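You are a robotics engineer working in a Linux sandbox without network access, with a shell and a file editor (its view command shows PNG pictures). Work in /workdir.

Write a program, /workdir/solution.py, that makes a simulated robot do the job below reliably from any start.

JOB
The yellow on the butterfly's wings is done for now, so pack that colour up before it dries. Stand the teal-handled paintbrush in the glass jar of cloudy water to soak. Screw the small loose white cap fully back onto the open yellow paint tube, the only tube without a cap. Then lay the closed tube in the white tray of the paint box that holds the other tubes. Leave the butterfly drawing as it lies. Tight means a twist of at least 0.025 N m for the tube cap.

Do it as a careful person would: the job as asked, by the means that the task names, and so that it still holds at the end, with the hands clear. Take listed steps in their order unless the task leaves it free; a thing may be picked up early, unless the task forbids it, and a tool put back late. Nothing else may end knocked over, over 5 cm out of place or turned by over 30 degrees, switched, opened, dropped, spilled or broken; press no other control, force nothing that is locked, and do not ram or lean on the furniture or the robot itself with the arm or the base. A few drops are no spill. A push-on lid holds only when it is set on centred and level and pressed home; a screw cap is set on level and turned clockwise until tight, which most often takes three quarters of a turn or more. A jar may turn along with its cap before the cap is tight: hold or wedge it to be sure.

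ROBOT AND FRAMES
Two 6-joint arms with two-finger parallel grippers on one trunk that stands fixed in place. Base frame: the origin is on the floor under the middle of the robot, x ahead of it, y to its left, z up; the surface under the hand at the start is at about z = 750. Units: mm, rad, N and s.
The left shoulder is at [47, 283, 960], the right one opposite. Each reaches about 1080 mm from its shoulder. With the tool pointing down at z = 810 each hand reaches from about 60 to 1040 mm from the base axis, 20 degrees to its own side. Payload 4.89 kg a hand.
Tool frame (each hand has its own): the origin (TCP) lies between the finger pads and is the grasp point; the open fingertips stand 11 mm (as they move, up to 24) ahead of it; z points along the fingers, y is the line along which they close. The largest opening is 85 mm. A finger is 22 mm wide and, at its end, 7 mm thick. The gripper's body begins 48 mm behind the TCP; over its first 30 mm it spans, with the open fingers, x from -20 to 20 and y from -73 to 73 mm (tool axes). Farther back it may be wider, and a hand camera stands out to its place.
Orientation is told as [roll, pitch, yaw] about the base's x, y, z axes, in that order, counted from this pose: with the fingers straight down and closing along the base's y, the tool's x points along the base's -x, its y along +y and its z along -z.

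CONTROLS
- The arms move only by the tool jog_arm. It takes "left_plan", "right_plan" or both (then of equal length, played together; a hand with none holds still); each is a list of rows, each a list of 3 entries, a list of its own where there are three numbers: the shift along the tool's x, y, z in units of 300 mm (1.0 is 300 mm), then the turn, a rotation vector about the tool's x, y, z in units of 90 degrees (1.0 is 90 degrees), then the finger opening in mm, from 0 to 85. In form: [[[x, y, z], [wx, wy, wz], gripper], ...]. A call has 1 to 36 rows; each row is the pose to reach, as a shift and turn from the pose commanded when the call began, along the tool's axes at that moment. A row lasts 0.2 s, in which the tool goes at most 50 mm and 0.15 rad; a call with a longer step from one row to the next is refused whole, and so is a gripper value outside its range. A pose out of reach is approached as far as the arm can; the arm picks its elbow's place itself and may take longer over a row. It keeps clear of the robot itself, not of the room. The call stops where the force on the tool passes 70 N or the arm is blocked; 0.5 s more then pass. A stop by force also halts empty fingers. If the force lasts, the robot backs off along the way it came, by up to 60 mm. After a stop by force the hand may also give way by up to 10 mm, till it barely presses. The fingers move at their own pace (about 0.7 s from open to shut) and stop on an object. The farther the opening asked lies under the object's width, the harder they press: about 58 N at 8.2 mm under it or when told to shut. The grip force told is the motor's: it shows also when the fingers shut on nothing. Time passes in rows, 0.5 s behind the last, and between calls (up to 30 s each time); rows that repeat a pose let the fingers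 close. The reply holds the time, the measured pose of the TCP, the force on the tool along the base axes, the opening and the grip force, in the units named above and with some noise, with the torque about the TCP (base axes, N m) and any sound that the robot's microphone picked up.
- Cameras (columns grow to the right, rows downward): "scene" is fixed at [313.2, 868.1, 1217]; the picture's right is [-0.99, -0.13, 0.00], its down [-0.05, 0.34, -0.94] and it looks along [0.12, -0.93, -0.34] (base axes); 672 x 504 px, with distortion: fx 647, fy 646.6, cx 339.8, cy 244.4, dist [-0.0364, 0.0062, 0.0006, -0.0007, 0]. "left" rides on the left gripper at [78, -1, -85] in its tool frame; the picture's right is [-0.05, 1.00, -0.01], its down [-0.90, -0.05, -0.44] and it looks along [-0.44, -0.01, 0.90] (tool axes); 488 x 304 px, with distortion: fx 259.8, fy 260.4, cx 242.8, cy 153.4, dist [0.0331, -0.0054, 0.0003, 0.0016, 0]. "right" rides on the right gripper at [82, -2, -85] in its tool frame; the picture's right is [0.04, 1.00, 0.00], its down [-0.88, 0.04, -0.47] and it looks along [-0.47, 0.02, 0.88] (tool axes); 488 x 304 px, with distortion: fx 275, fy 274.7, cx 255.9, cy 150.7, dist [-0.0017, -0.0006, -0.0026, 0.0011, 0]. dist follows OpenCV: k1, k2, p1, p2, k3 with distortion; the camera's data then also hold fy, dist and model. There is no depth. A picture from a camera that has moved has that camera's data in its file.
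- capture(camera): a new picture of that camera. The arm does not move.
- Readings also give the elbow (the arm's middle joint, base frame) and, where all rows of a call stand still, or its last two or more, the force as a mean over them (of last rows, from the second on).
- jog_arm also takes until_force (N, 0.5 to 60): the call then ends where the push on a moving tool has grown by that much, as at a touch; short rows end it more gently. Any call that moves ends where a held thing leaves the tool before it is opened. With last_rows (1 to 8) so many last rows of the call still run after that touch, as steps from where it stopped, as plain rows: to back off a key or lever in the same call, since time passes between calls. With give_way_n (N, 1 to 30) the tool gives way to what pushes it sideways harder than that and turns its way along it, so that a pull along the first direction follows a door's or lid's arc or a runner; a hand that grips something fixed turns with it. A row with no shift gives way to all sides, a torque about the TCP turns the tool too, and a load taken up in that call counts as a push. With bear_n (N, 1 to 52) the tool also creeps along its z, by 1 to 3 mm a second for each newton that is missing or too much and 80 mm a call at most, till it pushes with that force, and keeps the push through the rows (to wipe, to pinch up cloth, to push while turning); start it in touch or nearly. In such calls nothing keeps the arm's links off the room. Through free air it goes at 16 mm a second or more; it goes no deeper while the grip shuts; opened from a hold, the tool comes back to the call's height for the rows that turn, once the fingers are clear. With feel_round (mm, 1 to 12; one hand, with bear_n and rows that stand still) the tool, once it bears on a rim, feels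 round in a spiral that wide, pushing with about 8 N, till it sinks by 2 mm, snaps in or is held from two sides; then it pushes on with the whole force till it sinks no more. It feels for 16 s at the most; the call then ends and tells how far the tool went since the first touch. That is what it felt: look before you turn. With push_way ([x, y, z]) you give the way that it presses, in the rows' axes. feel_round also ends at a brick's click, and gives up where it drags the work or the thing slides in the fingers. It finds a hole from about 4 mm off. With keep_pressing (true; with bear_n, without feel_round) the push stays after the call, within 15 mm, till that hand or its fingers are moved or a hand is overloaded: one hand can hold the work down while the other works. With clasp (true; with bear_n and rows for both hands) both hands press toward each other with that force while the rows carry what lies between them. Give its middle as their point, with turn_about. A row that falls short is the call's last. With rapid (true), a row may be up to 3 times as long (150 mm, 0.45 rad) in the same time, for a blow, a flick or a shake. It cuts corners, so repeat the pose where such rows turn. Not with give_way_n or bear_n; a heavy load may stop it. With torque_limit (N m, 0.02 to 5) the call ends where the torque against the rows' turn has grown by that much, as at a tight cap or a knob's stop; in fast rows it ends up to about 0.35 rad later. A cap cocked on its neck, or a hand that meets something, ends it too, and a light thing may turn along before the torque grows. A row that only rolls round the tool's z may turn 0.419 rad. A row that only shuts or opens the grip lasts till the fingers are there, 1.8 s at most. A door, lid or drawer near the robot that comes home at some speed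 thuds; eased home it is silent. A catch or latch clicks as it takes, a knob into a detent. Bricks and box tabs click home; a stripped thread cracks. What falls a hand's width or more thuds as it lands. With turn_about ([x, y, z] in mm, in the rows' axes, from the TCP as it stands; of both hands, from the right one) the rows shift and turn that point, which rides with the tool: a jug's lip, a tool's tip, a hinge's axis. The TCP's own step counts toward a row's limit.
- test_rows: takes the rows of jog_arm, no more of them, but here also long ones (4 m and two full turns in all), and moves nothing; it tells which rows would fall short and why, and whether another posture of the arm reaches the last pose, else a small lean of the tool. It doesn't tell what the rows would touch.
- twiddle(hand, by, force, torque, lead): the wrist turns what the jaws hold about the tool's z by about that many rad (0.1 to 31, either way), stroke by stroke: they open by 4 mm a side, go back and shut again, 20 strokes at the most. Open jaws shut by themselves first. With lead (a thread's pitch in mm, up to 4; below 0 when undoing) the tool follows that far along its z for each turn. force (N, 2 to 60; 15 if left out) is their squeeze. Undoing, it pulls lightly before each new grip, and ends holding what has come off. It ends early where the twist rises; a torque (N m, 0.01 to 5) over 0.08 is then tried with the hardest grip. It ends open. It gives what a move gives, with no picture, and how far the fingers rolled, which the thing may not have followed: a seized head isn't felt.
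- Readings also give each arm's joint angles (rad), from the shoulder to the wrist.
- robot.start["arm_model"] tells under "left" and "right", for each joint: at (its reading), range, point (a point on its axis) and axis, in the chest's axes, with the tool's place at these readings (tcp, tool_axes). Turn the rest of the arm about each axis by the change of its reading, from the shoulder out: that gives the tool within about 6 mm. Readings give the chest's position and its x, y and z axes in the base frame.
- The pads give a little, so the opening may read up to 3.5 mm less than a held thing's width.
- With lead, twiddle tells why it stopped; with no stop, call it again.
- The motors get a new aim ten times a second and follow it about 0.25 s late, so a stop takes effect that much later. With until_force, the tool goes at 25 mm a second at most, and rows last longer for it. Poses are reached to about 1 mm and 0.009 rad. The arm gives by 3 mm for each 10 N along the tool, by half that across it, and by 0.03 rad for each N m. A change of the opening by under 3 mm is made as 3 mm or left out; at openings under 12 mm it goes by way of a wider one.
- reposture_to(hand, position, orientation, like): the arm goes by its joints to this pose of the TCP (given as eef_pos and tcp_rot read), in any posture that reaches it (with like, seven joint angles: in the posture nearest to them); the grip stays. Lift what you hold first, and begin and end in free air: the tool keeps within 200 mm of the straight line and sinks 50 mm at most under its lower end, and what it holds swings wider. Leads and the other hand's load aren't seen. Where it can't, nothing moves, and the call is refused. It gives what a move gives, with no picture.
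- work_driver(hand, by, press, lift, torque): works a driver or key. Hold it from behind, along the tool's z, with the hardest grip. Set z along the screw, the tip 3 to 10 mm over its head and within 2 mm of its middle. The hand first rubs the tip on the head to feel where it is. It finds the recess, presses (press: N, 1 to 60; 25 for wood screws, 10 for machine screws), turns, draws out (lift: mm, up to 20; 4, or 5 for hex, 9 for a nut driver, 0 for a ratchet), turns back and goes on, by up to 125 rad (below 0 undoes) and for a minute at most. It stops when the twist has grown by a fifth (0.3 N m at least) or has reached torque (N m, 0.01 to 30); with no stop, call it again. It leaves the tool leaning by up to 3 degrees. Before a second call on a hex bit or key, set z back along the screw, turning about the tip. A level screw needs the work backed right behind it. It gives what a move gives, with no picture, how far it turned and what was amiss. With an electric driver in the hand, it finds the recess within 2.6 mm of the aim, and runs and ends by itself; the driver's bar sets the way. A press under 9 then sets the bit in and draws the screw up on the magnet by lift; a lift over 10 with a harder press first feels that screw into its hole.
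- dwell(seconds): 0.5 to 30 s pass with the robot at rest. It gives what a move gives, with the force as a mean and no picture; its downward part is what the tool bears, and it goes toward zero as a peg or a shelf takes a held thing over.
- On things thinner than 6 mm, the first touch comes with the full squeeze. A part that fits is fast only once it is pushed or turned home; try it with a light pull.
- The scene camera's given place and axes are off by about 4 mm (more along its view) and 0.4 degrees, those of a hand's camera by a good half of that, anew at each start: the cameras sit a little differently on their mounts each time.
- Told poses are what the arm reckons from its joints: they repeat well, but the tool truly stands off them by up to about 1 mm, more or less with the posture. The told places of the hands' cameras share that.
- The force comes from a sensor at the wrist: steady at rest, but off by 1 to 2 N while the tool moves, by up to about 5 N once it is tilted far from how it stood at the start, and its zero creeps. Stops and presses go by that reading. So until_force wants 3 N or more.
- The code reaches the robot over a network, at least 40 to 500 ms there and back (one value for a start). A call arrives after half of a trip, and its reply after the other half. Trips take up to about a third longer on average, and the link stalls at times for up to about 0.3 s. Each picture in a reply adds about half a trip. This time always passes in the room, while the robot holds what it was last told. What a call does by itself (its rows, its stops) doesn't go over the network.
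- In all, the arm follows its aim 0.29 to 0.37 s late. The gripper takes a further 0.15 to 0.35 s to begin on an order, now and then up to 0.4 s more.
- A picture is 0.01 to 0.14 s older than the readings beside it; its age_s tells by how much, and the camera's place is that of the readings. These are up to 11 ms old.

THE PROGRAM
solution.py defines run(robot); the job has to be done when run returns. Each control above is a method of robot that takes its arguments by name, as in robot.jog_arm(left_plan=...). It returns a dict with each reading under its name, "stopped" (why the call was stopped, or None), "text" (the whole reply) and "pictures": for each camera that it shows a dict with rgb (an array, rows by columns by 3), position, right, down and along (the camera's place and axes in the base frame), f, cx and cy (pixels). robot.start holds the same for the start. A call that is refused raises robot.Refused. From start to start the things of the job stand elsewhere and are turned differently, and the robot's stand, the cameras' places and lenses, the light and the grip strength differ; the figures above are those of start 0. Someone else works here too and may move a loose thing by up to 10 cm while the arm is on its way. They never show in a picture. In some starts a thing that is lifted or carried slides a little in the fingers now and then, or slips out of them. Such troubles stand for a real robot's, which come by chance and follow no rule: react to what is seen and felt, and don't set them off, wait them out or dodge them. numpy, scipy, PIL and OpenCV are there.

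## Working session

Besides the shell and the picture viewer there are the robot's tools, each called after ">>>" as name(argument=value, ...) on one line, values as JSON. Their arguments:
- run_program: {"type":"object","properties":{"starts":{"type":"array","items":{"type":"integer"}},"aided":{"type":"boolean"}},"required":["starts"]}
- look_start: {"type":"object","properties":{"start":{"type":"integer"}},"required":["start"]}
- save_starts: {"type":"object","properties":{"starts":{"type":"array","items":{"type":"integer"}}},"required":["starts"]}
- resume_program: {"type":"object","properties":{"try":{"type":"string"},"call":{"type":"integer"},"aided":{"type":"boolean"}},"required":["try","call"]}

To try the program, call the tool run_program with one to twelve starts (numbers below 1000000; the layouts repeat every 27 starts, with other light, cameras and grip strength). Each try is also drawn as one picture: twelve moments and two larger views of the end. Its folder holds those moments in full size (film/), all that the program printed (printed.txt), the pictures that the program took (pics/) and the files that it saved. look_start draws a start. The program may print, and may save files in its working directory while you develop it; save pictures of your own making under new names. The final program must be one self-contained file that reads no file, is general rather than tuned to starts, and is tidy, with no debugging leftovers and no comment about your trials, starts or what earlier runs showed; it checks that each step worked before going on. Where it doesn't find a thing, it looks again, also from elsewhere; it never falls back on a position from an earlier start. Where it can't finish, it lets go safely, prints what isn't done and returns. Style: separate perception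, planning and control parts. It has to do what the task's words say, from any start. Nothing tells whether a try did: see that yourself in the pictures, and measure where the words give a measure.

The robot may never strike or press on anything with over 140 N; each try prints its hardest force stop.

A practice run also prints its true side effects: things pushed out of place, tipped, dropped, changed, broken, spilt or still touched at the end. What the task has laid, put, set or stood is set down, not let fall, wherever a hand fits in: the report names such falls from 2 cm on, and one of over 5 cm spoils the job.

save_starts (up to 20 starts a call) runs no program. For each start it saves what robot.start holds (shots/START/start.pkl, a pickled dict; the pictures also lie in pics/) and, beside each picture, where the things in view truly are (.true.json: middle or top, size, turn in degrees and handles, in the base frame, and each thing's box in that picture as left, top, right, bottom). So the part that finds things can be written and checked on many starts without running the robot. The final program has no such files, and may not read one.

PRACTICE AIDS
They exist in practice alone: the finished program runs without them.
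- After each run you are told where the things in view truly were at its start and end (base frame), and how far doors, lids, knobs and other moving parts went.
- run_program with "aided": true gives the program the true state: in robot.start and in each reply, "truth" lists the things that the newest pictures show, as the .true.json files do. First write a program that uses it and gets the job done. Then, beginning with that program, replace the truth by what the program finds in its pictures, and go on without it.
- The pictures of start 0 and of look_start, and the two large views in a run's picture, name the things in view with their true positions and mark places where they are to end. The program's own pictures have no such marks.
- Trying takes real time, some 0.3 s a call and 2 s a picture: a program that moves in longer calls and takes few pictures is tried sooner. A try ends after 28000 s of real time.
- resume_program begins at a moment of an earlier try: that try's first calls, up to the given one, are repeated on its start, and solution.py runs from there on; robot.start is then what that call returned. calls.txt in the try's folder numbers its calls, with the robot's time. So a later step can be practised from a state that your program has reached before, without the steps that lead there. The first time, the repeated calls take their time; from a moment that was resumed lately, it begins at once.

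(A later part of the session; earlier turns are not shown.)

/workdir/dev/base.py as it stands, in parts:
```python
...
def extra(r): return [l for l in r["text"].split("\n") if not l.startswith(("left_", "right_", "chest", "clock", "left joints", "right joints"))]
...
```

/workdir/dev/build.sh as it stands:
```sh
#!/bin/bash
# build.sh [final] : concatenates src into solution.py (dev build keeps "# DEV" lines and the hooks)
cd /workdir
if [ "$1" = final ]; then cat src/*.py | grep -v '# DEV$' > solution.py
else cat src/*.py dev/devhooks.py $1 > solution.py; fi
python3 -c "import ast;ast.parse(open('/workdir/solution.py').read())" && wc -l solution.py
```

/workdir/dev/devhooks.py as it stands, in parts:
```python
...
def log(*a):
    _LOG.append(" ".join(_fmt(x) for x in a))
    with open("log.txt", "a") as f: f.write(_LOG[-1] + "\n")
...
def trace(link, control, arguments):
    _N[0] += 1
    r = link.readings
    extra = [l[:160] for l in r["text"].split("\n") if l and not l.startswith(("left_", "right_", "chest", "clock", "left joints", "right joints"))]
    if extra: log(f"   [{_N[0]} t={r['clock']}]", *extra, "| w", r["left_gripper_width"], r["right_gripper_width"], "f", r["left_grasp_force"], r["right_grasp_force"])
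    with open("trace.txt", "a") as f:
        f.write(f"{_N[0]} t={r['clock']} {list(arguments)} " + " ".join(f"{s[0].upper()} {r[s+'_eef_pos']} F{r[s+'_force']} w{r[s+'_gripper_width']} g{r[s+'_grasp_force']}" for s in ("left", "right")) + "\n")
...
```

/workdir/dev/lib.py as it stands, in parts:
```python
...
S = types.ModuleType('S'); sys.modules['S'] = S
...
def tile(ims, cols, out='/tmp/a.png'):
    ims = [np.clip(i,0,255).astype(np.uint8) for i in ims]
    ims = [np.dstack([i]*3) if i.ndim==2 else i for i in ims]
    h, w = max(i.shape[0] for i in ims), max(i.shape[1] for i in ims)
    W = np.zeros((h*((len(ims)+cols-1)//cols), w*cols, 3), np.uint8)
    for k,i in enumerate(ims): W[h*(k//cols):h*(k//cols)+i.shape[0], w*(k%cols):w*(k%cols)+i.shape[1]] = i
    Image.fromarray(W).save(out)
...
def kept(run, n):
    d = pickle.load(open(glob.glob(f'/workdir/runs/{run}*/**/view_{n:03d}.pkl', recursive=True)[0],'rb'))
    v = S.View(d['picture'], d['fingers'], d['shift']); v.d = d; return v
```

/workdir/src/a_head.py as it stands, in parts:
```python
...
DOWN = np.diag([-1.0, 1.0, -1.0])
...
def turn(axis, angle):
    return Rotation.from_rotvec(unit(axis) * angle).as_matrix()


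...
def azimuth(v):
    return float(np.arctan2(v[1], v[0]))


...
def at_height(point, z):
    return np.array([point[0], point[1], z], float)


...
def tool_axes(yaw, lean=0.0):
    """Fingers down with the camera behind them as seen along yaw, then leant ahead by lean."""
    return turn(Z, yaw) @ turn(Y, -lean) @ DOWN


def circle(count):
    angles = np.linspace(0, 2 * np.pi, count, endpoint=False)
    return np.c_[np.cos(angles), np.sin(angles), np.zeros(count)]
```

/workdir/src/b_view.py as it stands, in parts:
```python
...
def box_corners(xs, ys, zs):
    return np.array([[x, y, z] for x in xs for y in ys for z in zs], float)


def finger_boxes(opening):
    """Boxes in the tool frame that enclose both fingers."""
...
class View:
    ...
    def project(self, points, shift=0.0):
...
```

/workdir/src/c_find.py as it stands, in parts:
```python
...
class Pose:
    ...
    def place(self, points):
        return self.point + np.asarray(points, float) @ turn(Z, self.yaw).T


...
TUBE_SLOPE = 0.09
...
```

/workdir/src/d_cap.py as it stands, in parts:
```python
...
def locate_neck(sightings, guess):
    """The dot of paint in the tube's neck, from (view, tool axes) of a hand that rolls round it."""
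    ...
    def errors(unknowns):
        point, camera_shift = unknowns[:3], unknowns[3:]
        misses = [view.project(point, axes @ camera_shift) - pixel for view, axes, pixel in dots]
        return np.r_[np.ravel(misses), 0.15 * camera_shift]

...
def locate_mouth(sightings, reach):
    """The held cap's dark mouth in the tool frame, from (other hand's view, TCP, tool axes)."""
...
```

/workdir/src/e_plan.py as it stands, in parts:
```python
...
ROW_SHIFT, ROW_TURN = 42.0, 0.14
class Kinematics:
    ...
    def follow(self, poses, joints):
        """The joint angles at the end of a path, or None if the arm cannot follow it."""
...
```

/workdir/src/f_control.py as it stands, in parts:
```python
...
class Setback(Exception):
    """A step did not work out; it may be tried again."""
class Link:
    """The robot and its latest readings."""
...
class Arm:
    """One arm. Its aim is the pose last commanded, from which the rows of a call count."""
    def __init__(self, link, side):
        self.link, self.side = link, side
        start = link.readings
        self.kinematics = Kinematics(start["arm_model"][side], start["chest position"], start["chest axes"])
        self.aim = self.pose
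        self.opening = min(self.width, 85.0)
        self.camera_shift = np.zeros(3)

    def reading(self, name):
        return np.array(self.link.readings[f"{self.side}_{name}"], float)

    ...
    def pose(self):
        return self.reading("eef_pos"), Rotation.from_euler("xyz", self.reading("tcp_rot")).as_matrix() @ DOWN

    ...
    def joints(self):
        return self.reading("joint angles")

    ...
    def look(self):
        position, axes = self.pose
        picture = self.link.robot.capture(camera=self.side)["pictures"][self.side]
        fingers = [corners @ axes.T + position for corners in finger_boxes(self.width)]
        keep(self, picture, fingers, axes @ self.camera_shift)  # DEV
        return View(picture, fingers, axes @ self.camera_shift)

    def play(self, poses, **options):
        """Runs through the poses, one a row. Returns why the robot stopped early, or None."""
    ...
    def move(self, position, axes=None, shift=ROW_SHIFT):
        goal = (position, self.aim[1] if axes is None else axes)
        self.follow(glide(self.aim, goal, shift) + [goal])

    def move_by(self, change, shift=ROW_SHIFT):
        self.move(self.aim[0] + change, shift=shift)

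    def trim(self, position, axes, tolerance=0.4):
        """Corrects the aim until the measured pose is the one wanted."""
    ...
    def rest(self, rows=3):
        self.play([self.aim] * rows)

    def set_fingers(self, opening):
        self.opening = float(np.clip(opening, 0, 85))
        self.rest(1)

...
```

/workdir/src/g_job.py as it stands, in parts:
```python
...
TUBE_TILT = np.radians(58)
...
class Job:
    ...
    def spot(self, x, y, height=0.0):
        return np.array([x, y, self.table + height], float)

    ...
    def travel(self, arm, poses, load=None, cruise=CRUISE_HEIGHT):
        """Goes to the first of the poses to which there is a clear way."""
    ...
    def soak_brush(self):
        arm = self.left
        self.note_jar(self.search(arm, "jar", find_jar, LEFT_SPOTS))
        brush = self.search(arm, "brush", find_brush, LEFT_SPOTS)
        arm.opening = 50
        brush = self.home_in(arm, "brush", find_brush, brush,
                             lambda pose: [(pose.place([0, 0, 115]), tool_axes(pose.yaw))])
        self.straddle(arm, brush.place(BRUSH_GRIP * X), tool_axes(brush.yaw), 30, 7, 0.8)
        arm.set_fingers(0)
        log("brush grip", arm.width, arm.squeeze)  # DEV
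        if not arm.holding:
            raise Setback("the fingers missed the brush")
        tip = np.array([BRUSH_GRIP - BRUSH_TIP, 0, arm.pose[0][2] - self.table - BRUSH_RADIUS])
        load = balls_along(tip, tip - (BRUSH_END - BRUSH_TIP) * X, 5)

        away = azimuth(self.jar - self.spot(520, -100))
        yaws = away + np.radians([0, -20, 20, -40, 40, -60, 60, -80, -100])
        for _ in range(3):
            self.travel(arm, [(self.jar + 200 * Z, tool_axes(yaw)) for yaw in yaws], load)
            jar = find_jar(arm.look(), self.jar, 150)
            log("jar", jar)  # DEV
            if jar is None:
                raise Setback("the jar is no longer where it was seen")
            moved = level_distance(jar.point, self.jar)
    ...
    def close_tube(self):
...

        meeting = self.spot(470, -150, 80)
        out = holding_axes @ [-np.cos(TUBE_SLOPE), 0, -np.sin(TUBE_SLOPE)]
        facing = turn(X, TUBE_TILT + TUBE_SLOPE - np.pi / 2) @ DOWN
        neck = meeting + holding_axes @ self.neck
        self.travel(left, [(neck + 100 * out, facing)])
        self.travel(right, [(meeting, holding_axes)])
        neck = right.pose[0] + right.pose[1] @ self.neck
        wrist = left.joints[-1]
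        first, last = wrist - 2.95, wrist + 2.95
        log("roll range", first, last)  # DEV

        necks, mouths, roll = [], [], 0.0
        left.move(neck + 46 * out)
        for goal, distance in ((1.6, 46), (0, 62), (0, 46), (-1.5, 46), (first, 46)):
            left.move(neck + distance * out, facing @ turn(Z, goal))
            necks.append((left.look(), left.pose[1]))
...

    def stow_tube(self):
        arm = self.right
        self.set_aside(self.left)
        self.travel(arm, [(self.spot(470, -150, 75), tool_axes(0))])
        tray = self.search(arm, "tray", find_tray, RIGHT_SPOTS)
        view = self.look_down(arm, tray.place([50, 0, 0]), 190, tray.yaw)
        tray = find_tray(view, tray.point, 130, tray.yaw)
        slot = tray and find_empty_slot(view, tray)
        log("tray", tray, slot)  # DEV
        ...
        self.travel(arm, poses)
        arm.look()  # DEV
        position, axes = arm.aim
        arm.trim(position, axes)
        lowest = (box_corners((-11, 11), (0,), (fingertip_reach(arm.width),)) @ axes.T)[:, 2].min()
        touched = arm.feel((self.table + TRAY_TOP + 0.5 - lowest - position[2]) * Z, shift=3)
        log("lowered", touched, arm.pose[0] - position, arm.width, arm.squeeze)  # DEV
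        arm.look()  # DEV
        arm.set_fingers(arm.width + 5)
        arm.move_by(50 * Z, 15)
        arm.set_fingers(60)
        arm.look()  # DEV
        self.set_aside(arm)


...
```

View /workdir/runs/012_start1/film.png

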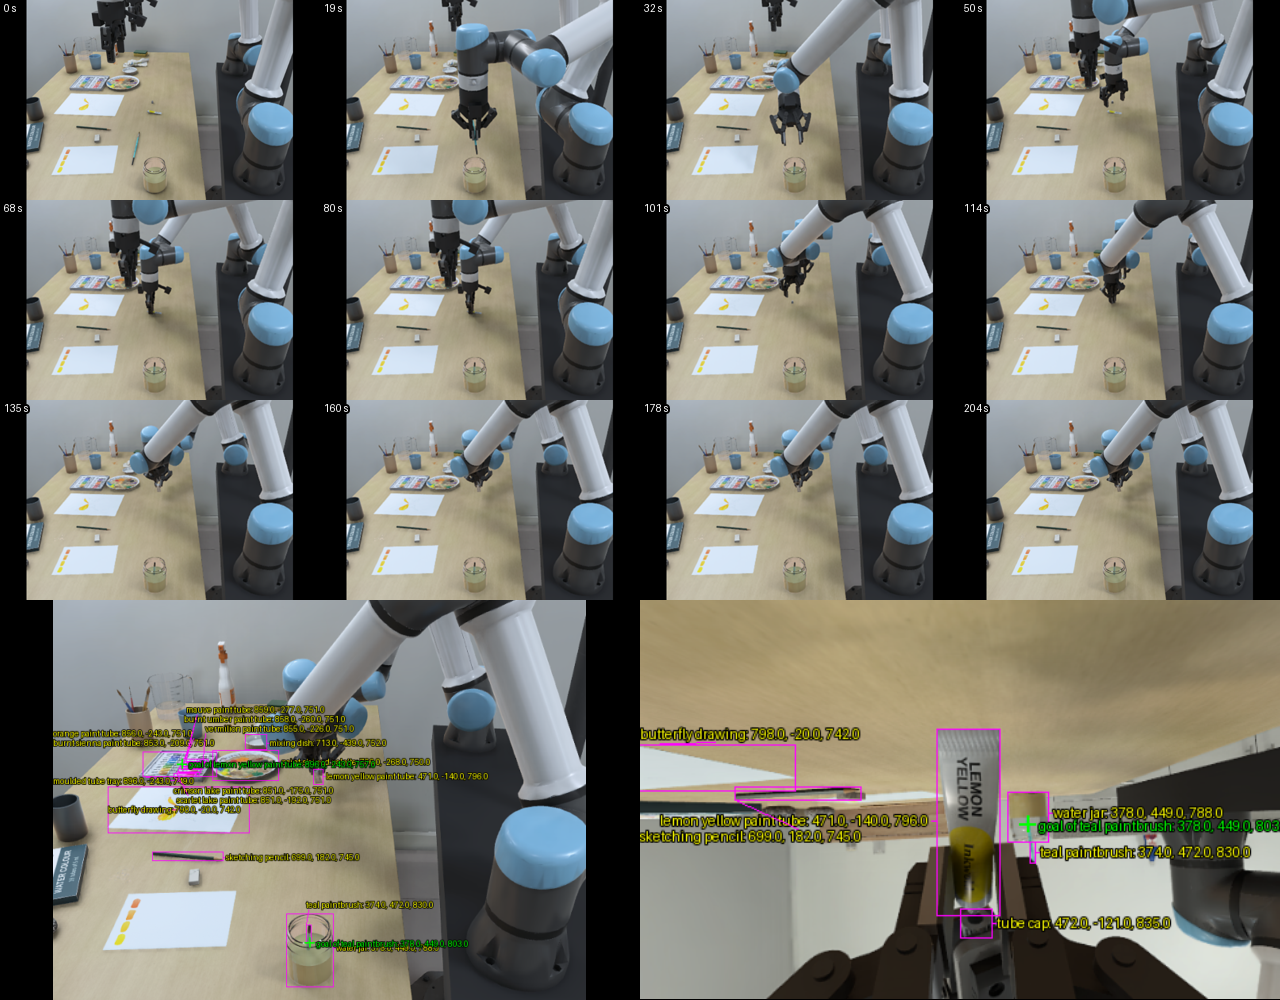

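```bash
cd /workdir && cat > dev/zoom.py <<'E'
import sys; sys.path.insert(0,'/workdir/dev')
from lib import *
# zoom.py cols scale run:n[:x0,y0,x1,y1] ...
cols, sc = int(sys.argv[1]), float(sys.argv[2]); ims=[]
box=None
for a in sys.argv[3:]:
    p=a.split(':')
    if len(p)>2: box=[int(v) for v in p[2].split(',')] if p[2] else None
    for n in p[1].split(','):
        im=(kept(p[0],int(n)).rgb if n.isdigit() else np.array(Image.open(glob.glob(f'/workdir/runs/{p[0]}*/{n}')[0]).convert('RGB'))).astype(np.uint8)
        if box: im=im[box[1]:box[3],box[0]:box[2]]
        im=cv2.resize(im,None,fx=sc,fy=sc,interpolation=cv2.INTER_CUBIC)
        cv2.putText(im,f'{p[0]}:{n}',(2,12),0,0.45,(255,0,255),1); ims.append(im)
tile(ims,cols)
E
ls runs/012_start1/film runs/009_start1/pics | grep -v json | tr '\n' ' '; python3 dev/zoom.py 4 3.3 012:87,115:205,185,315,295 012:80:215,150,325,260 012:86
```

```text
runs/009_start1/pics: 059_left.png 060_right.png 063_left.png 064_right.png 066_left.png 067_right.png 070_left.png 071_right.png 073_left.png 074_right.png 078_right.png 086_right.png 087_left.png 101_right.png 102_left.png  runs/012_start1/film: 00_0s.png 01_19s.png 02_32s.png 03_50s.png 04_68s.png 05_80s.png 06_101s.png 07_114s.png 08_135s.png 09_160s.png 10_178s.png 11_204s.png 
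```

View /tmp/a.png

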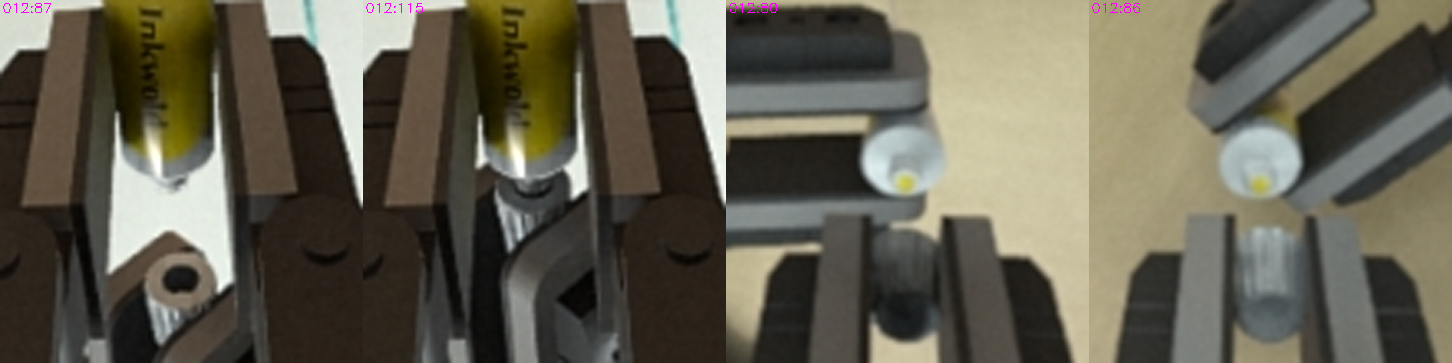

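```bash
cd /workdir && python3 dev/zoom.py 5 6 012:87,115:232,215,282,275 009:pics/078_right.png,pics/086_right.png,pics/101_right.png
```

```text
(no output)
```

View /tmp/a.png

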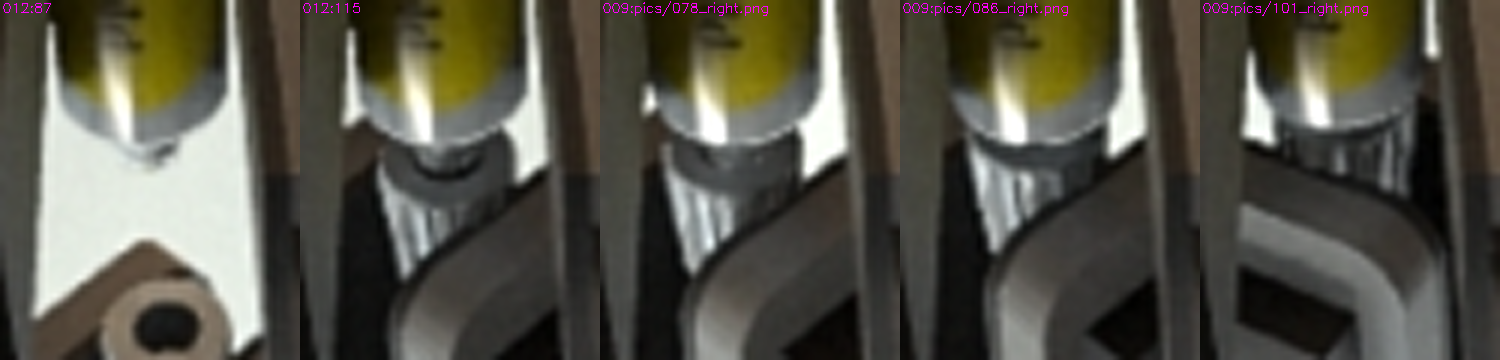

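```bash
cd /workdir && sed -n 83,89p runs/012_start1/calls.txt | cut -c1-150; grep -E "^(72|85) " runs/012_start1/trace.txt; cat > /tmp/exp.py <<'E'
Kinematics = lambda *a: None
def run(robot):
    print(list(robot.start)[-6:])
    link = Link(robot); link.readings = dict(link.readings, arm_model={"left":0,"right":0})
    left, right = Arm(link, "left"), Arm(link, "right"); left.opening, right.opening = 6, 15
    facing = turn(X, TUBE_TILT + TUBE_SLOPE - np.pi / 2) @ DOWN; out = -facing[:, 2]
    neck = right.pose[0] + right.pose[1] @ [-19.58, 0, 17.91] + [0.14, 2.24, 2.1] - 2.9 * out
    mouth = np.array([-0.73, 0.06, 27.0]); axes = facing @ turn(Z, -2.38)
    at = lambda v: neck + facing @ v - axes @ mouth
    where = lambda: facing.T @ (left.pose[0] + left.pose[1] @ mouth - neck)
    left.move(at([0, 0, -4]), axes, 8); left.trim(at([0, 0, -4]), axes); left.rest(5)
    f0 = right.reading("force")
    for x, y in [(0,0),(0,.6),(0,1.2),(0,1.8),(0,-.6),(0,-1.2),(.6,.5),(1.2,.5),(-.6,.5),(-1.2,.5),(-1.8,.5),(0,0),(0,.6)]:
        left.move(at([x, y, -4]), axes)
        left.move(at([x, y, -0.6]), axes, 0.5); a = where()
        left.move(at([x, y, 1.3]), axes, 0.4); left.rest()
        print((x, y), a.round(1), where().round(1), (facing.T @ (right.reading("force") - f0)).round(1))
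        right.look()
        left.move(at([x, y, -2]), axes, 1)
E
dev/build.sh /tmp/exp.py
```

```text
83 132.4 s capture
84 132.6 s capture
85 135.0 s jog_arm
86 135.1 s capture
87 135.2 s capture
88 136.7 s jog_arm
89 137.8 s jog_arm
72 t=120.6 ['left_plan'] L [470.8, -102.8, 869.7] F[0.5, -0.9, -0.9] w10.4 g58.7 R [470.9, -150.2, 821.7] F[0.1, 1.5, 0.8] w16.0 g5.0
85 t=135.0 ['left_plan'] L [471.3, -102.9, 870.1] F[0.3, -0.8, -1.1] w10.4 g58.1 R [470.9, -150.0, 821.7] F[0.0, 1.5, 0.5] w16.0 g5.0
1143 solution.py
```

>>> resume_program(try="012_start1", call=85)

```text
start 1: the program ran to its end; ended at 249 s after 81 calls; force stops 0; side effects: tube lemon yellow is still touched; tube lemon yellow/cap is still touched; picture: runs/013_start1/film.png
truly, at the start (base frame, mm): teal paintbrush middle [487.0, 275.0, 745.0], turned 6.0 degrees; water jar middle [378.0, 449.0, 788.0], turned 40.0 degrees; lemon yellow paint tube middle [464.0, 20.0, 746.0], turned -86.0 degrees; moulded tube tray middle [896.0, -243.0, 749.0], turned -85.0 degrees; butterfly drawing middle [798.0, -20.0, 742.0], its own corners [[641.0, 73.0, 743.0], [658.0, -136.0, 743.0], [954.0, -112.0, 743.0], [937.0, 97.0, 743.0]], 100% lying open; tube cap middle [492.0, -73.0, 748.0], turned -48.0 degrees; eraser middle [656.0, 251.0, 747.0], turned -71.0 degrees; colour test sheet middle [648.0, 368.0, 742.0], its own corners [[531.0, 420.0, 743.0], [560.0, 275.0, 743.0], [766.0, 316.0, 743.0], [737.0, 461.0, 743.0]], 100% lying open; paint-stained palette middle [706.0, -268.0, 750.0], turned -119.0 degrees
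truly, at the end (base frame, mm): teal paintbrush middle [374.0, 472.0, 830.0], turned 27.0 degrees; water jar middle [378.0, 449.0, 788.0], turned 40.0 degrees; lemon yellow paint tube middle [471.0, -140.0, 797.0], turned 11.0 degrees; moulded tube tray middle [896.0, -243.0, 749.0], turned -85.0 degrees; butterfly drawing middle [798.0, -20.0, 742.0], its own corners [[641.0, 73.0, 743.0], [658.0, -136.0, 743.0], [954.0, -112.0, 743.0], [937.0, 97.0, 743.0]], 100% lying open; tube cap middle [471.0, -119.0, 836.0], turned 136.0 degrees; paint-stained palette middle [706.0, -268.0, 750.0], turned -119.0 degrees; tube cap middle [815.0, -178.0, 751.0], turned 95.0 degrees; tube cap middle [815.0, -195.0, 751.0], turned 95.0 degrees; tube cap middle [816.0, -212.0, 751.0], turned 95.0 degrees; tube cap middle [818.0, -229.0, 751.0], turned 95.0 degrees; crimson lake paint tube middle [851.0, -175.0, 751.0], turned 95.0 degrees; mixing dish middle [713.0, -439.0, 752.0], turned -36.0 degrees; scarlet lake paint tube middle [851.0, -192.0, 751.0], turned 95.0 degrees; burnt sienna paint tube middle [853.0, -209.0, 751.0], turned 95.0 degrees; sketching pencil middle [699.0, 182.0, 745.0], turned -90.0 degrees
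['right_elbow', "left joints allow a turn about the tool's z of", 'chest position', 'chest axes', 'pictures', 'arm_model']
(0, 0) [-0.8  0.1 -0.9] [-0.7  0.3  0.5] [0.  0.1 1.8]
(0, 0.6) [-0.4  0.9 -0.5] [-0.6  0.8  0.8] [0.1 0.2 2.2]
(0, 1.2) [-0.5  1.4 -1.1] [-0.7  1.4  0.4] [0.2 0.  1.6]
(0, 1.8) [-0.6  2.  -1.3] [-0.6  2.   0.6] [0.1 0.1 1.9]
(0, -0.6) [-0.9  0.  -1.1] [ 0.1 -0.2  0.7] [ 0.3 -0.3  1.9]
(0, -1.2) [-0.9 -0.8 -1.1] [-0.7 -1.1  0.7] [0.1 0.1 1.4]
(0.6, 0.5) [-0.3  0.9 -0.9] [0.2 0.8 1.1] [ 0.2 -0.3  0. ]
(1.2, 0.5) [ 0.9  0.7 -1.3] [0.6 0.9 0.9] [ 0.6 -0.1 -0. ]
(-0.6, 0.5) [-1.5  0.3 -0.8] [-0.4  0.8  0.7] [0.  0.1 0.9]
(-1.2, 0.5) [-1.9  0.3 -0.6] [-1.6  0.4  0.8] [0.3 0.  2.2]
(-1.8, 0.5) [-2.5  0.7 -1.3] [-1.7  0.5  0.6] [ 0.2 -0.1  0.7]
(0, 0) [ 0.  -0.2 -0.4] [0.1 0.1 0.5] [ 0.2 -0.1  0.4]
(0, 0.6) [ 0.2  0.7 -0.9] [-0.2  0.7  1.4] [ 0.2 -0.6  0.2]
```

```bash
cd /workdir && ls runs/013_start1 | grep view | tr '\n' ' '; python3 dev/zoom.py 7 5 013:$(ls runs/013_start1 | grep view | sed 's/view_0*//;s/.pkl//' | paste -sd,):235,215,279,265
```

```text
view_008.pkl view_014.pkl view_020.pkl view_026.pkl view_032.pkl view_038.pkl view_044.pkl view_050.pkl view_056.pkl view_062.pkl view_068.pkl view_074.pkl view_080.pkl 
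```

View /tmp/a.png

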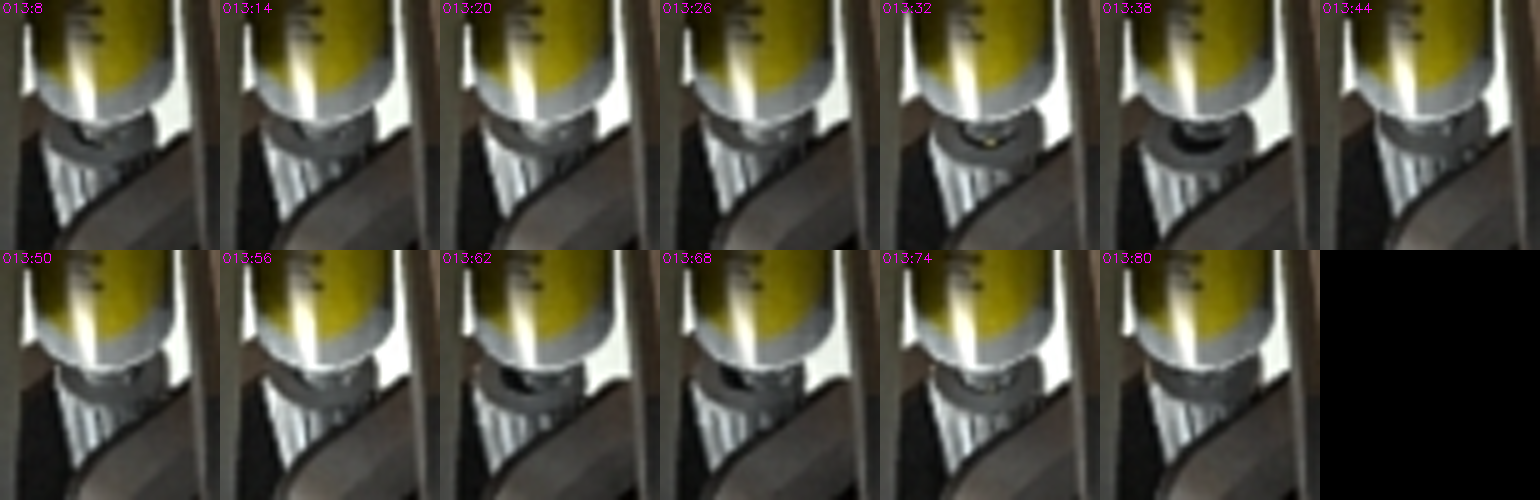

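```bash
cd /workdir && awk '{print $1,$12,$13,$14,$15,$16}' runs/013_start1/trace.txt | sed -n '1p;5p;20p;40p;60p'; python3 - <<'E'
import sys; sys.path.insert(0,'/workdir/dev')
from lib import *
from S import *
L=[kept('012',n) for n in (74,77,80,83,86)]; R=[kept('012',n) for n in (75,78,81,84,87)]
facing = turn(X, TUBE_TILT + TUBE_SLOPE - np.pi / 2) @ DOWN; out = -facing[:, 2]
p,a=R[-1].d['pose']; g=p+a@[-19.58,0,17.91]
S.log=print
n=locate_neck([(v,v.d['pose'][1]) for v in L],g); print(facing.T@(n-g))
n=n-2.9*out
ims=[]
for v in L:
    c=v.project(n); x0,y0=int(c[0])-20,int(c[1])-26
    im=cv2.resize(v.rgb[y0:y0+40,x0:x0+40].astype(np.uint8),None,fx=8,fy=8,interpolation=cv2.INTER_CUBIC)
    for r,d in ((7,5.5),(2.8,0),(0.01,0)):
        for q in v.project(n+(circle(24)*r+d*Z)@facing.T): cv2.circle(im,tuple(((q-[x0,y0]+.5)*8).astype(int)),1,(255,0,0),-1)
    ims.append(im)
for v,l in zip(R,L):
    x0,y0=238,222
    im=cv2.resize(v.rgb[y0:y0+62,x0:x0+40].astype(np.uint8),None,fx=8,fy=8,interpolation=cv2.INTER_CUBIC)
    sh=np.array([0.15, 2.73, -1.39]); p,a=l.d['pose']
    P=[n+(circle(24)*r+d*Z)@facing.T for r,d in ((7,5.5),(2.8,0))]+[p+(circle(24)*r+[-.73,.06,27])@a.T for r in (3,5.5)]
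    for q in v.project(np.vstack(P),sh): cv2.circle(im,tuple(((q-[x0,y0]+.5)*8).astype(int)),1,(255,0,0),-1)
    ims.append(im)
tile(ims,5)
E
```

```text
1 g58.1 R [470.9, -150.1, 821.8]
5 g57.7 R [470.9, -150.1, 821.8]
23 g57.6 R [470.9, -150.1, 821.8]
47 g57.7 R [470.9, -150.1, 821.8]
71 g57.6 R [470.9, -150.1, 821.8]
neck dot [267.21 204.43] 59.36640548706055
neck dot [269.23 190.49] 88.4003677368164
neck dot [268.96 205.24] 87.33477783203125
neck dot [267.62 205.4 ] 58.71930694580078
neck dot [266.4  205.95] 55.727630615234375
neck [0.25 2.23 2.07] [-1.76 -0.01  0.11] [-0.08 -0.29  0.06  0.26 -0.27 -0.01  0.09  0.25  0.21 -0.17]
[-0.25  1.05 -2.86]
```

View /tmp/a.png

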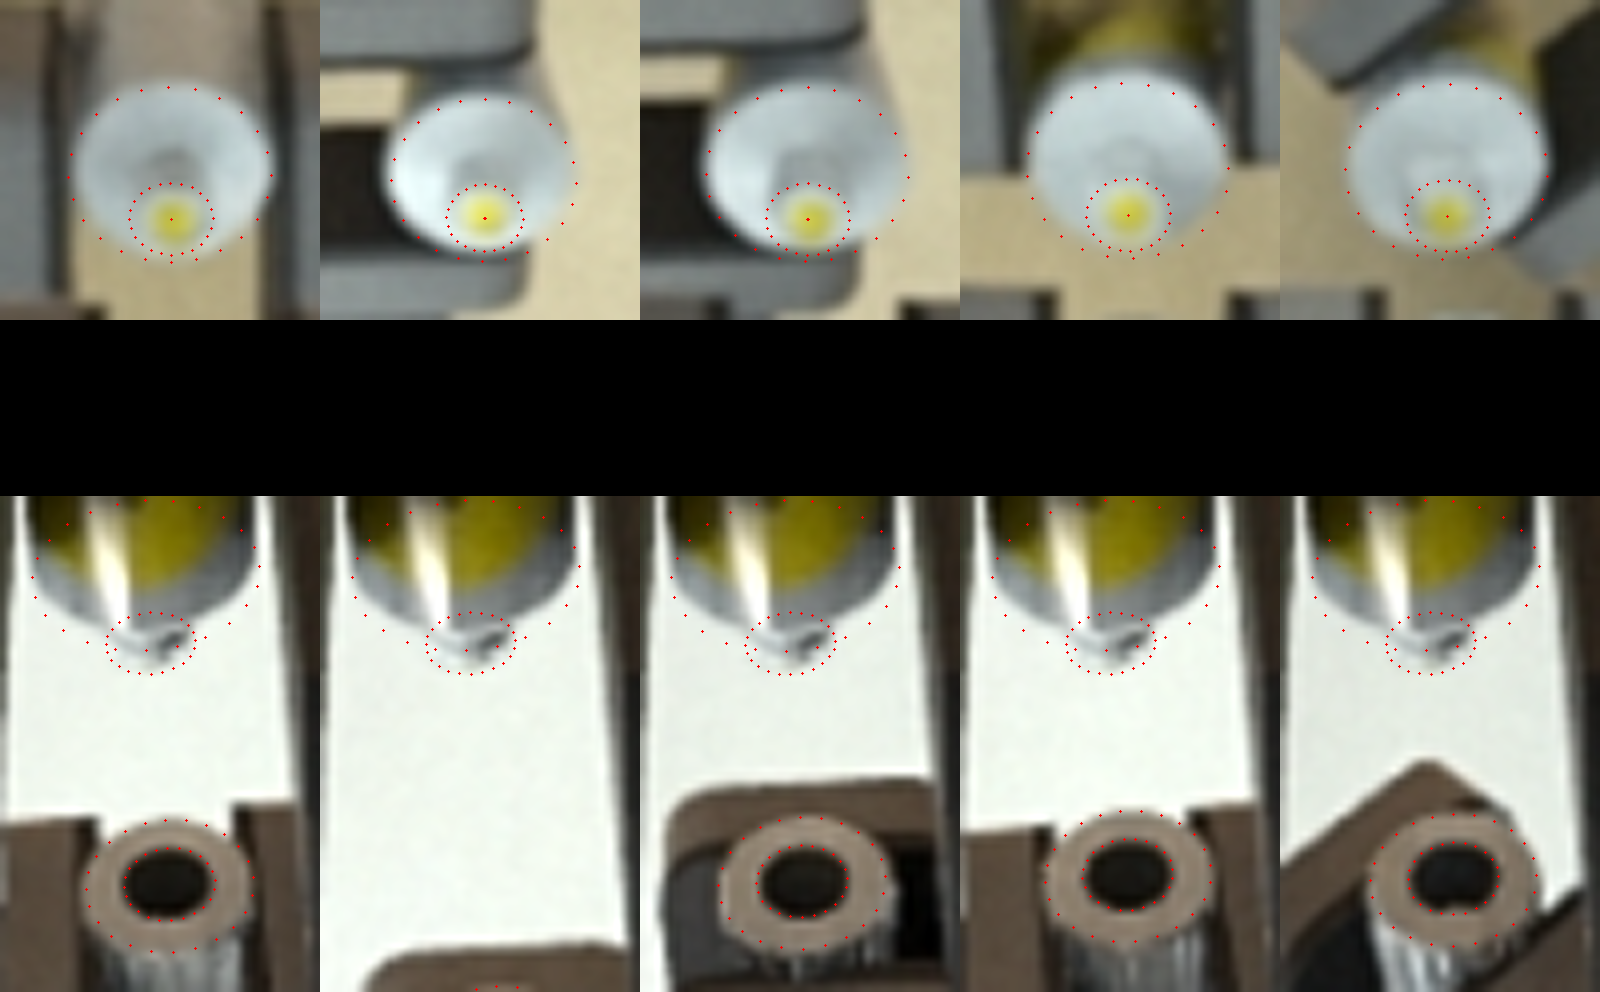

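```bash
cd /workdir
cat > src/f_screw.py <<'E'
THREAD_PITCH = 1.1
TIGHT_TWIST = 0.06


class Screwing:
    """The cap hand's moves along and round the neck of the tube that the other hand holds.

    Places are those of the cap's mouth, from the neck's end, in the axes `facing` (z into the neck).
    """

    def __init__(self, cap_arm, tube_arm, facing, neck, mouth):
        self.arm, self.tube_arm = cap_arm, tube_arm
        self.facing, self.neck, self.mouth = facing, neck, mouth
        self.roll = azimuth(facing.T @ cap_arm.aim[1][:, 0])
        self.middle_roll = self.roll + cap_arm.joints[-1]
        self.first_roll, self.last_roll = self.middle_roll - 2.95, self.middle_roll + 2.95
        self.place = self.measured_place()
        self.unloaded = tube_arm.reading("force")

    def pose_for(self, place, roll):
        axes = self.facing @ turn(Z, roll)
        return self.neck + self.facing @ place - axes @ self.mouth, axes

    def measured_place(self):
        position, axes = self.arm.pose
        return self.facing.T @ (position + axes @ self.mouth - self.neck)

    def path(self, place, roll, shift, twist):
        rows = int(max(np.linalg.norm(place - self.place) / shift, abs(roll - self.roll) / twist)) + 1
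        steps = np.linspace(np.r_[self.place, self.roll], np.r_[place, roll], rows + 1)[1:]
        return [self.pose_for(step[:3], step[3]) for step in steps]

    def go(self, place, roll=None, shift=0.5):
        roll = self.roll if roll is None else roll
        poses = self.path(place, roll, shift, ROW_TURN)
        self.arm.follow(poses + poses[-1:] * 3)
        self.place, self.roll = place, roll

    def push(self):
        self.arm.rest()
        return float((self.tube_arm.reading("force") - self.unloaded) @ self.facing[:, 2])

    def twist(self):
        readings = []
        for _ in range(3):
            self.arm.rest(1)
            readings.append(-self.arm.reading("wrist_torque") @ self.facing[:, 2])
        return float(np.mean(readings))

    def state(self, tag):  # DEV
        log(tag, self.place.round(1), self.measured_place().round(1), "RF", (self.facing.T @ (self.tube_arm.reading("force") - self.unloaded)).round(1), "T", int(-self.arm.reading("wrist_torque") @ self.facing[:, 2] * 1000), self.tube_arm.width, self.tube_arm.squeeze, self.arm.width, self.arm.squeeze)  # DEV
    # DEV
    def sight(self):
        """Rolls the hand round the neck, so that each camera measures what the other hand holds."""
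        necks, mouths = [], []
        for roll in self.first_roll + np.radians([270, 180, 90, 0]):
            self.go(-18 * Z, roll, 10)
            necks.append((self.arm.look(), self.arm.pose[1]))
            mouths.append((self.tube_arm.look(), *self.arm.pose))
        neck, mouth = locate_neck(necks, self.neck), locate_mouth(mouths, self.mouth[2])
        if neck is None or mouth is None:
            raise Setback("the neck or the cap's mouth does not show")
        log("neck off", self.facing.T @ (neck - self.neck))  # DEV
        self.neck, self.mouth = neck, mouth
        self.place = self.measured_place()

    def touch(self, place):
        """Comes down through place until the cap bears lightly; tells how deep that is."""
        self.go(at_height(self.place, place[2] - 2.5), shift=4)
        self.go(place - 2.5 * Z)
        self.arm.trim(*self.pose_for(self.place, self.roll), 0.3)
        self.arm.rest(5)
        self.unloaded = self.tube_arm.reading("force")
        self.go(place)
        while self.push() < 1.2:
            if self.place[2] > place[2] + 9:
                raise Setback("the cap did not meet the neck")
            self.go(self.place + 0.6 * Z)
        self.state("touch")  # DEV
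        return self.measured_place()[2]

    def first_stroke(self):
        """Turns the cap under a light push, then tells by a light pull whether the thread has caught."""
        for roll in np.linspace(self.roll, self.last_roll, 7)[1:]:
            feed = THREAD_PITCH * (roll - self.roll) / (2 * np.pi) + np.clip(0.2 * (2.0 - self.push()), -0.4, 0.4)
            self.go(self.place + feed * Z, roll)
            self.state("turn")  # DEV
        for _ in range(5):
            self.go(self.place - 0.6 * Z)
            self.state("pull")  # DEV
            if self.push() < -1.3:
                self.go(self.place + 0.7 * Z)
                return True
        return False

    def start_thread(self):
        """The cap goes over the neck only within half a millimetre, so it is tried at places round about."""
        round_about = np.vstack([[0, 0, 0], 0.6 * circle(6), [0, 0, 0], 1.1 * circle(10)])
        rim, margin = 0.0, 1.5
        for offset in round_about:
            depth = self.touch(offset + (rim - margin) * Z)
            self.tube_arm.look()  # DEV
            margin = 0.3
            if depth < rim + 1.9:
                rim = depth
            elif self.first_stroke():
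                return
            else:
                rim, margin = depth - 1.0, 3.5
                self.go(self.place - 4 * Z)
                self.go(self.place, self.first_roll)
        raise Setback("the cap's thread did not catch")

    def regrip(self):
        self.arm.set_fingers(20)
        self.go(self.place, self.first_roll)
        self.arm.trim(*self.pose_for(self.place, self.roll))
        slack = self.twist()
        self.arm.set_fingers(6)
        self.state("regrip")  # DEV
        return slack

    def tighten(self):
        """Turns on in slow strokes until the cap, at rest, holds well over the twist that counts as tight."""
        lead = THREAD_PITCH / (2 * np.pi) * Z
        for _ in range(3):
            slack = self.regrip()
            while self.roll < self.last_roll - 0.1:
                poses = self.path(self.place + lead * (self.last_roll - self.roll), self.last_roll, 1.0, 0.08)
                stopped = self.arm.play(poses, torque_limit=TIGHT_TWIST + 0.01)
                roll = self.middle_roll - self.arm.joints[-1] if stopped else self.last_roll
                self.place, self.roll = self.place + lead * (roll - self.roll), roll
                twist = self.twist() - slack
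                self.state(f"twist {twist:.3f} at {roll - self.first_roll:.2f}")  # DEV
                if twist > TIGHT_TWIST:
                    return
        raise Setback("the cap did not come tight")


E
python3 - <<'E'
p='/workdir/src/g_job.py'; s=open(p).read()
a=s.index("        wrist = left.joints[-1]"); b=s.index("    def stow_tube")
s=s[:a]+'''        screwing = Screwing(left, right, facing, neck, reach * Z)
        screwing.sight()
        self.neck = right.pose[1].T @ (screwing.neck - right.pose[0])
        screwing.start_thread()
        right.look()  # DEV
        right.set_fingers(right.opening - 3.0)
        screwing.state("firm")  # DEV
        screwing.tighten()
        right.look()  # DEV
        left.set_fingers(22)
        left.move_by(60 * out, 15)
        right.look()  # DEV
        left.look()  # DEV

'''+s[b:]
s=s.replace("""        away = azimuth(self.jar - self.spot(520, -100))""","""        self.jar[2] = self.table
        away = azimuth(self.jar - self.spot(520, -100))""")
open(p,'w').write(s)
p='/workdir/src/d_cap.py'; s=open(p).read()
s=s.replace("""for view, axes, pixel in dots]
        return np.r_[np.ravel(misses), 0.15 * camera_shift]""","""for view, axes, pixel in dots]
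        return np.r_[np.ravel(misses), 0.3 * camera_shift]""")
open(p,'w').write(s)
E
dev/build.sh
```

```text
1184 solution.py
```

>>> run_program(starts=[1,2,3])

```text
start 1: the program crashed; ended at 260 s after 155 calls; force stops 0; side effects: tube lemon yellow is still touched; picture: runs/014_start1/film.png
truly, at the start (base frame, mm): teal paintbrush middle [487.0, 275.0, 745.0], turned 6.0 degrees; water jar middle [378.0, 449.0, 788.0], turned 40.0 degrees; lemon yellow paint tube middle [464.0, 20.0, 746.0], turned -86.0 degrees; moulded tube tray middle [896.0, -243.0, 749.0], turned -85.0 degrees; butterfly drawing middle [798.0, -20.0, 742.0], its own corners [[641.0, 73.0, 743.0], [658.0, -136.0, 743.0], [954.0, -112.0, 743.0], [937.0, 97.0, 743.0]], 100% lying open; tube cap middle [492.0, -73.0, 748.0], turned -48.0 degrees; eraser middle [656.0, 251.0, 747.0], turned -71.0 degrees; colour test sheet middle [648.0, 368.0, 742.0], its own corners [[531.0, 420.0, 743.0], [560.0, 275.0, 743.0], [766.0, 316.0, 743.0], [737.0, 461.0, 743.0]], 100% lying open; paint-stained palette middle [706.0, -268.0, 750.0], turned -119.0 degrees
truly, at the end (base frame, mm): teal paintbrush middle [374.0, 472.0, 830.0], turned 27.0 degrees; water jar middle [378.0, 449.0, 788.0], turned 40.0 degrees; lemon yellow paint tube middle [773.0, -319.0, 1035.0], turned -89.0 degrees; moulded tube tray middle [896.0, -243.0, 749.0], turned -85.0 degrees; butterfly drawing middle [798.0, -20.0, 742.0], its own corners [[641.0, 73.0, 743.0], [658.0, -136.0, 743.0], [954.0, -112.0, 743.0], [937.0, 97.0, 743.0]], 100% lying open; tube cap middle [809.0, -319.0, 1038.0], turned -160.0 degrees; tube cap middle [826.0, -314.0, 751.0], turned 95.0 degrees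; tube cap middle [823.0, -297.0, 751.0], turned 95.0 degrees; tube cap middle [822.0, -280.0, 751.0], turned 95.0 degrees; empty zinc white paint tube middle [862.0, -311.0, 751.0], turned 95.0 degrees; tube cap middle [822.0, -263.0, 751.0], turned 95.0 degrees; ivory black paint tube middle [860.0, -294.0, 751.0], turned 95.0 degrees; mauve paint tube middle [859.0, -277.0, 751.0], turned 95.0 degrees; tube cap middle [819.0, -246.0, 751.0], turned 95.0 degrees; burnt umber paint tube middle [858.0, -260.0, 751.0], turned 95.0 degrees; orange paint tube middle [856.0, -243.0, 751.0], turned 95.0 degrees
Traceback (most recent call last):
  File "solution.py", line 1155, in run
    job.stow_tube()
    ~~~~~~~~~~~~~^^
  File "solution.py", line 1123, in stow_tube
    view = self.look_down(arm, tray.place([50, 0, 0]), 190, tray.yaw)
  File "solution.py", line 937, in look_down
    self.travel(arm, [(at_height(point, self.table + height), tool_axes(each)) for each in yaws])
    ~~~~~~~~~~~^^^^^^^^^^^^^^^^^^^^^^^^^^^^^^^^^^^^^^^^^^^^^^^^^^^^^^^^^^^^^^^^^^^^^^^^^^^^^^^^^^
  File "solution.py", line 933, in travel
    raise Setback(f"the {self.side} hand has no clear way")
                         ^^^^^^^^^
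AttributeError: 'Job' object has no attribute 'side'

start 2: the program ran to its end; ended at 28 s after 14 calls; force stops 0; side effects: none; picture: runs/014_start2/film.png
truly, at the start (base frame, mm): teal paintbrush middle [491.0, 249.0, 754.0], turned 3.0 degrees; water jar middle [365.0, 330.0, 797.0], turned 100.0 degrees; lemon yellow paint tube middle [452.0, -3.0, 756.0], turned -89.0 degrees; moulded tube tray middle [868.0, -293.0, 758.0], turned -89.0 degrees; butterfly drawing middle [783.0, -64.0, 751.0], its own corners [[632.0, 38.0, 752.0], [637.0, -172.0, 752.0], [934.0, -166.0, 752.0], [929.0, 44.0, 752.0]], 100% lying open; tube cap middle [458.0, -102.0, 757.0], turned -45.0 degrees; paint-stained palette middle [677.0, -315.0, 759.0], turned -63.0 degrees; tube cap middle [791.0, -223.0, 760.0], turned 91.0 degrees; tube cap middle [790.0, -240.0, 760.0], turned 91.0 degrees; tube cap middle [790.0, -257.0, 760.0], turned 91.0 degrees; eraser middle [543.0, 175.0, 756.0], turned -64.0 degrees; tube cap middle [791.0, -274.0, 760.0], turned 91.0 degrees; tube cap middle [791.0, -291.0, 760.0], turned 91.0 degrees; crimson lake paint tube middle [827.0, -222.0, 760.0], turned 91.0 degrees; scarlet lake paint tube middle [826.0, -239.0, 760.0], turned 91.0 degrees; tube cap middle [792.0, -308.0, 760.0], turned 91.0 degrees
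truly, at the end (base frame, mm): teal paintbrush middle [331.0, 231.0, 754.0], turned 109.0 degrees; water jar middle [365.0, 330.0, 797.0], turned 100.0 degrees; lemon yellow paint tube middle [452.0, -3.0, 756.0], turned -89.0 degrees; moulded tube tray middle [868.0, -293.0, 758.0], turned -89.0 degrees; butterfly drawing middle [783.0, -64.0, 751.0], its own corners [[632.0, 38.0, 752.0], [637.0, -172.0, 752.0], [934.0, -166.0, 752.0], [929.0, 44.0, 752.0]], 100% lying open; eraser middle [543.0, 175.0, 756.0], turned -64.0 degrees; colour test sheet middle [658.0, 332.0, 751.0], its own corners [[544.0, 392.0, 752.0], [564.0, 245.0, 752.0], [772.0, 273.0, 752.0], [752.0, 420.0, 752.0]], 100% lying open; tube cap middle [458.0, -102.0, 757.0], turned -45.0 degrees; paint-stained palette middle [677.0, -315.0, 759.0], turned -63.0 degrees; tube cap middle [791.0, -223.0, 760.0], turned 91.0 degrees; tube cap middle [790.0, -240.0, 760.0], turned 91.0 degrees; tube cap middle [790.0, -257.0, 760.0], turned 91.0 degrees; tube cap middle [791.0, -274.0, 760.0], turned 91.0 degrees; tube cap middle [791.0, -291.0, 760.0], turned 91.0 degrees; crimson lake paint tube middle [827.0, -222.0, 760.0], turned 91.0 degrees; scarlet lake paint tube middle [826.0, -239.0, 760.0], turned 91.0 degrees
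Not done: the left arm stopped on its way: stopped in row 5 (left hand): the held thing left the tool; the commanded pose is now the measured one

start 3: the program ran to its end; ended at 21 s after 14 calls; force stops 0; side effects: none; picture: runs/014_start3/film.png
truly, at the start (base frame, mm): teal paintbrush middle [519.0, 318.0, 759.0], turned -172.0 degrees; water jar middle [411.0, 272.0, 801.0], turned -175.0 degrees; lemon yellow paint tube middle [481.0, 64.0, 760.0], turned -85.0 degrees; moulded tube tray middle [909.0, -207.0, 763.0], turned -86.0 degrees; butterfly drawing middle [814.0, 18.0, 756.0], its own corners [[659.0, 113.0, 757.0], [673.0, -97.0, 757.0], [969.0, -77.0, 757.0], [955.0, 133.0, 757.0]], 100% lying open; eraser middle [667.0, 275.0, 761.0], turned -72.0 degrees; colour test sheet middle [670.0, 408.0, 756.0], its own corners [[554.0, 462.0, 757.0], [580.0, 316.0, 757.0], [787.0, 354.0, 757.0], [760.0, 499.0, 757.0]], 100% lying open; sketching pencil middle [718.0, 221.0, 759.0], turned -91.0 degrees; tube cap middle [498.0, -47.0, 762.0], turned -47.0 degrees; paint-stained palette middle [707.0, -231.0, 764.0], turned -79.0 degrees; ruler middle [630.0, 617.0, 757.0], turned 6.0 degrees
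truly, at the end (base frame, mm): teal paintbrush middle [511.0, 279.0, 759.0], turned -171.0 degrees; water jar middle [411.0, 272.0, 801.0], turned -175.0 degrees; lemon yellow paint tube middle [481.0, 64.0, 760.0], turned -85.0 degrees; moulded tube tray middle [909.0, -207.0, 763.0], turned -86.0 degrees; butterfly drawing middle [814.0, 18.0, 756.0], its own corners [[659.0, 113.0, 757.0], [673.0, -97.0, 757.0], [969.0, -77.0, 757.0], [955.0, 133.0, 757.0]], 100% lying open; eraser middle [667.0, 275.0, 761.0], turned -72.0 degrees; colour test sheet middle [670.0, 408.0, 756.0], its own corners [[554.0, 462.0, 757.0], [580.0, 316.0, 757.0], [787.0, 354.0, 757.0], [760.0, 499.0, 757.0]], 100% lying open; sketching pencil middle [718.0, 221.0, 759.0], turned -91.0 degrees; tube cap middle [498.0, -47.0, 762.0], turned -47.0 degrees; ruler middle [630.0, 617.0, 757.0], turned 6.0 degrees; paint-stained palette middle [707.0, -231.0, 764.0], turned -79.0 degrees
Not done: the left arm stopped on its way: stopped in row 5 (left hand): the held thing left the tool; the commanded pose is now the measured one
```

```bash
cd /workdir && python3 - <<'E'
p='/workdir/src/g_job.py'; s=open(p).read()
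s=s.replace('f"the {self.side} hand has','f"the {arm.side} hand has')
s=s.replace("""        self.travel(arm, [(at_height(point, self.table + height), tool_axes(each)) for each in yaws])""",
"""        position = at_height(point, self.table + height)
        self.travel(arm, [(position, tool_axes(each, lean)) for each in yaws for lean in (0, 0.15, 0.3)])""")
s=s.replace("""        arm.set_fingers(0)
""","""        arm.set_fingers(12)
        arm.set_fingers(4.5)
""")
s=s.replace("tray.place([50, 0, 0]), 190","tray.point, 190")
s=s.replace("""        arm.look()  # DEV
        arm.move_by(20 * Z, 10)""","""        arm.load = box_corners((-30, 56), (-13, 13), (8, 27))
        arm.look()  # DEV
        arm.move_by(20 * Z, 10)""")
s=s.replace("""        arm.set_fingers(arm.width + 5)
""","""        arm.set_fingers(arm.width + 5)
        arm.load = None
""")
open(p,'w').write(s)
p='/workdir/src/f_control.py'; s=open(p).read()
s=s.replace("""        self.camera_shift = np.zeros(3)
""","""        self.camera_shift = np.zeros(3)
        self.load = None
""")
s=s.replace("for corners in finger_boxes(self.width)]","for corners in finger_boxes(self.width) + ([] if self.load is None else [self.load])]")
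open(p,'w').write(s)
E
dev/build.sh
```

```text
1189 solution.py
```

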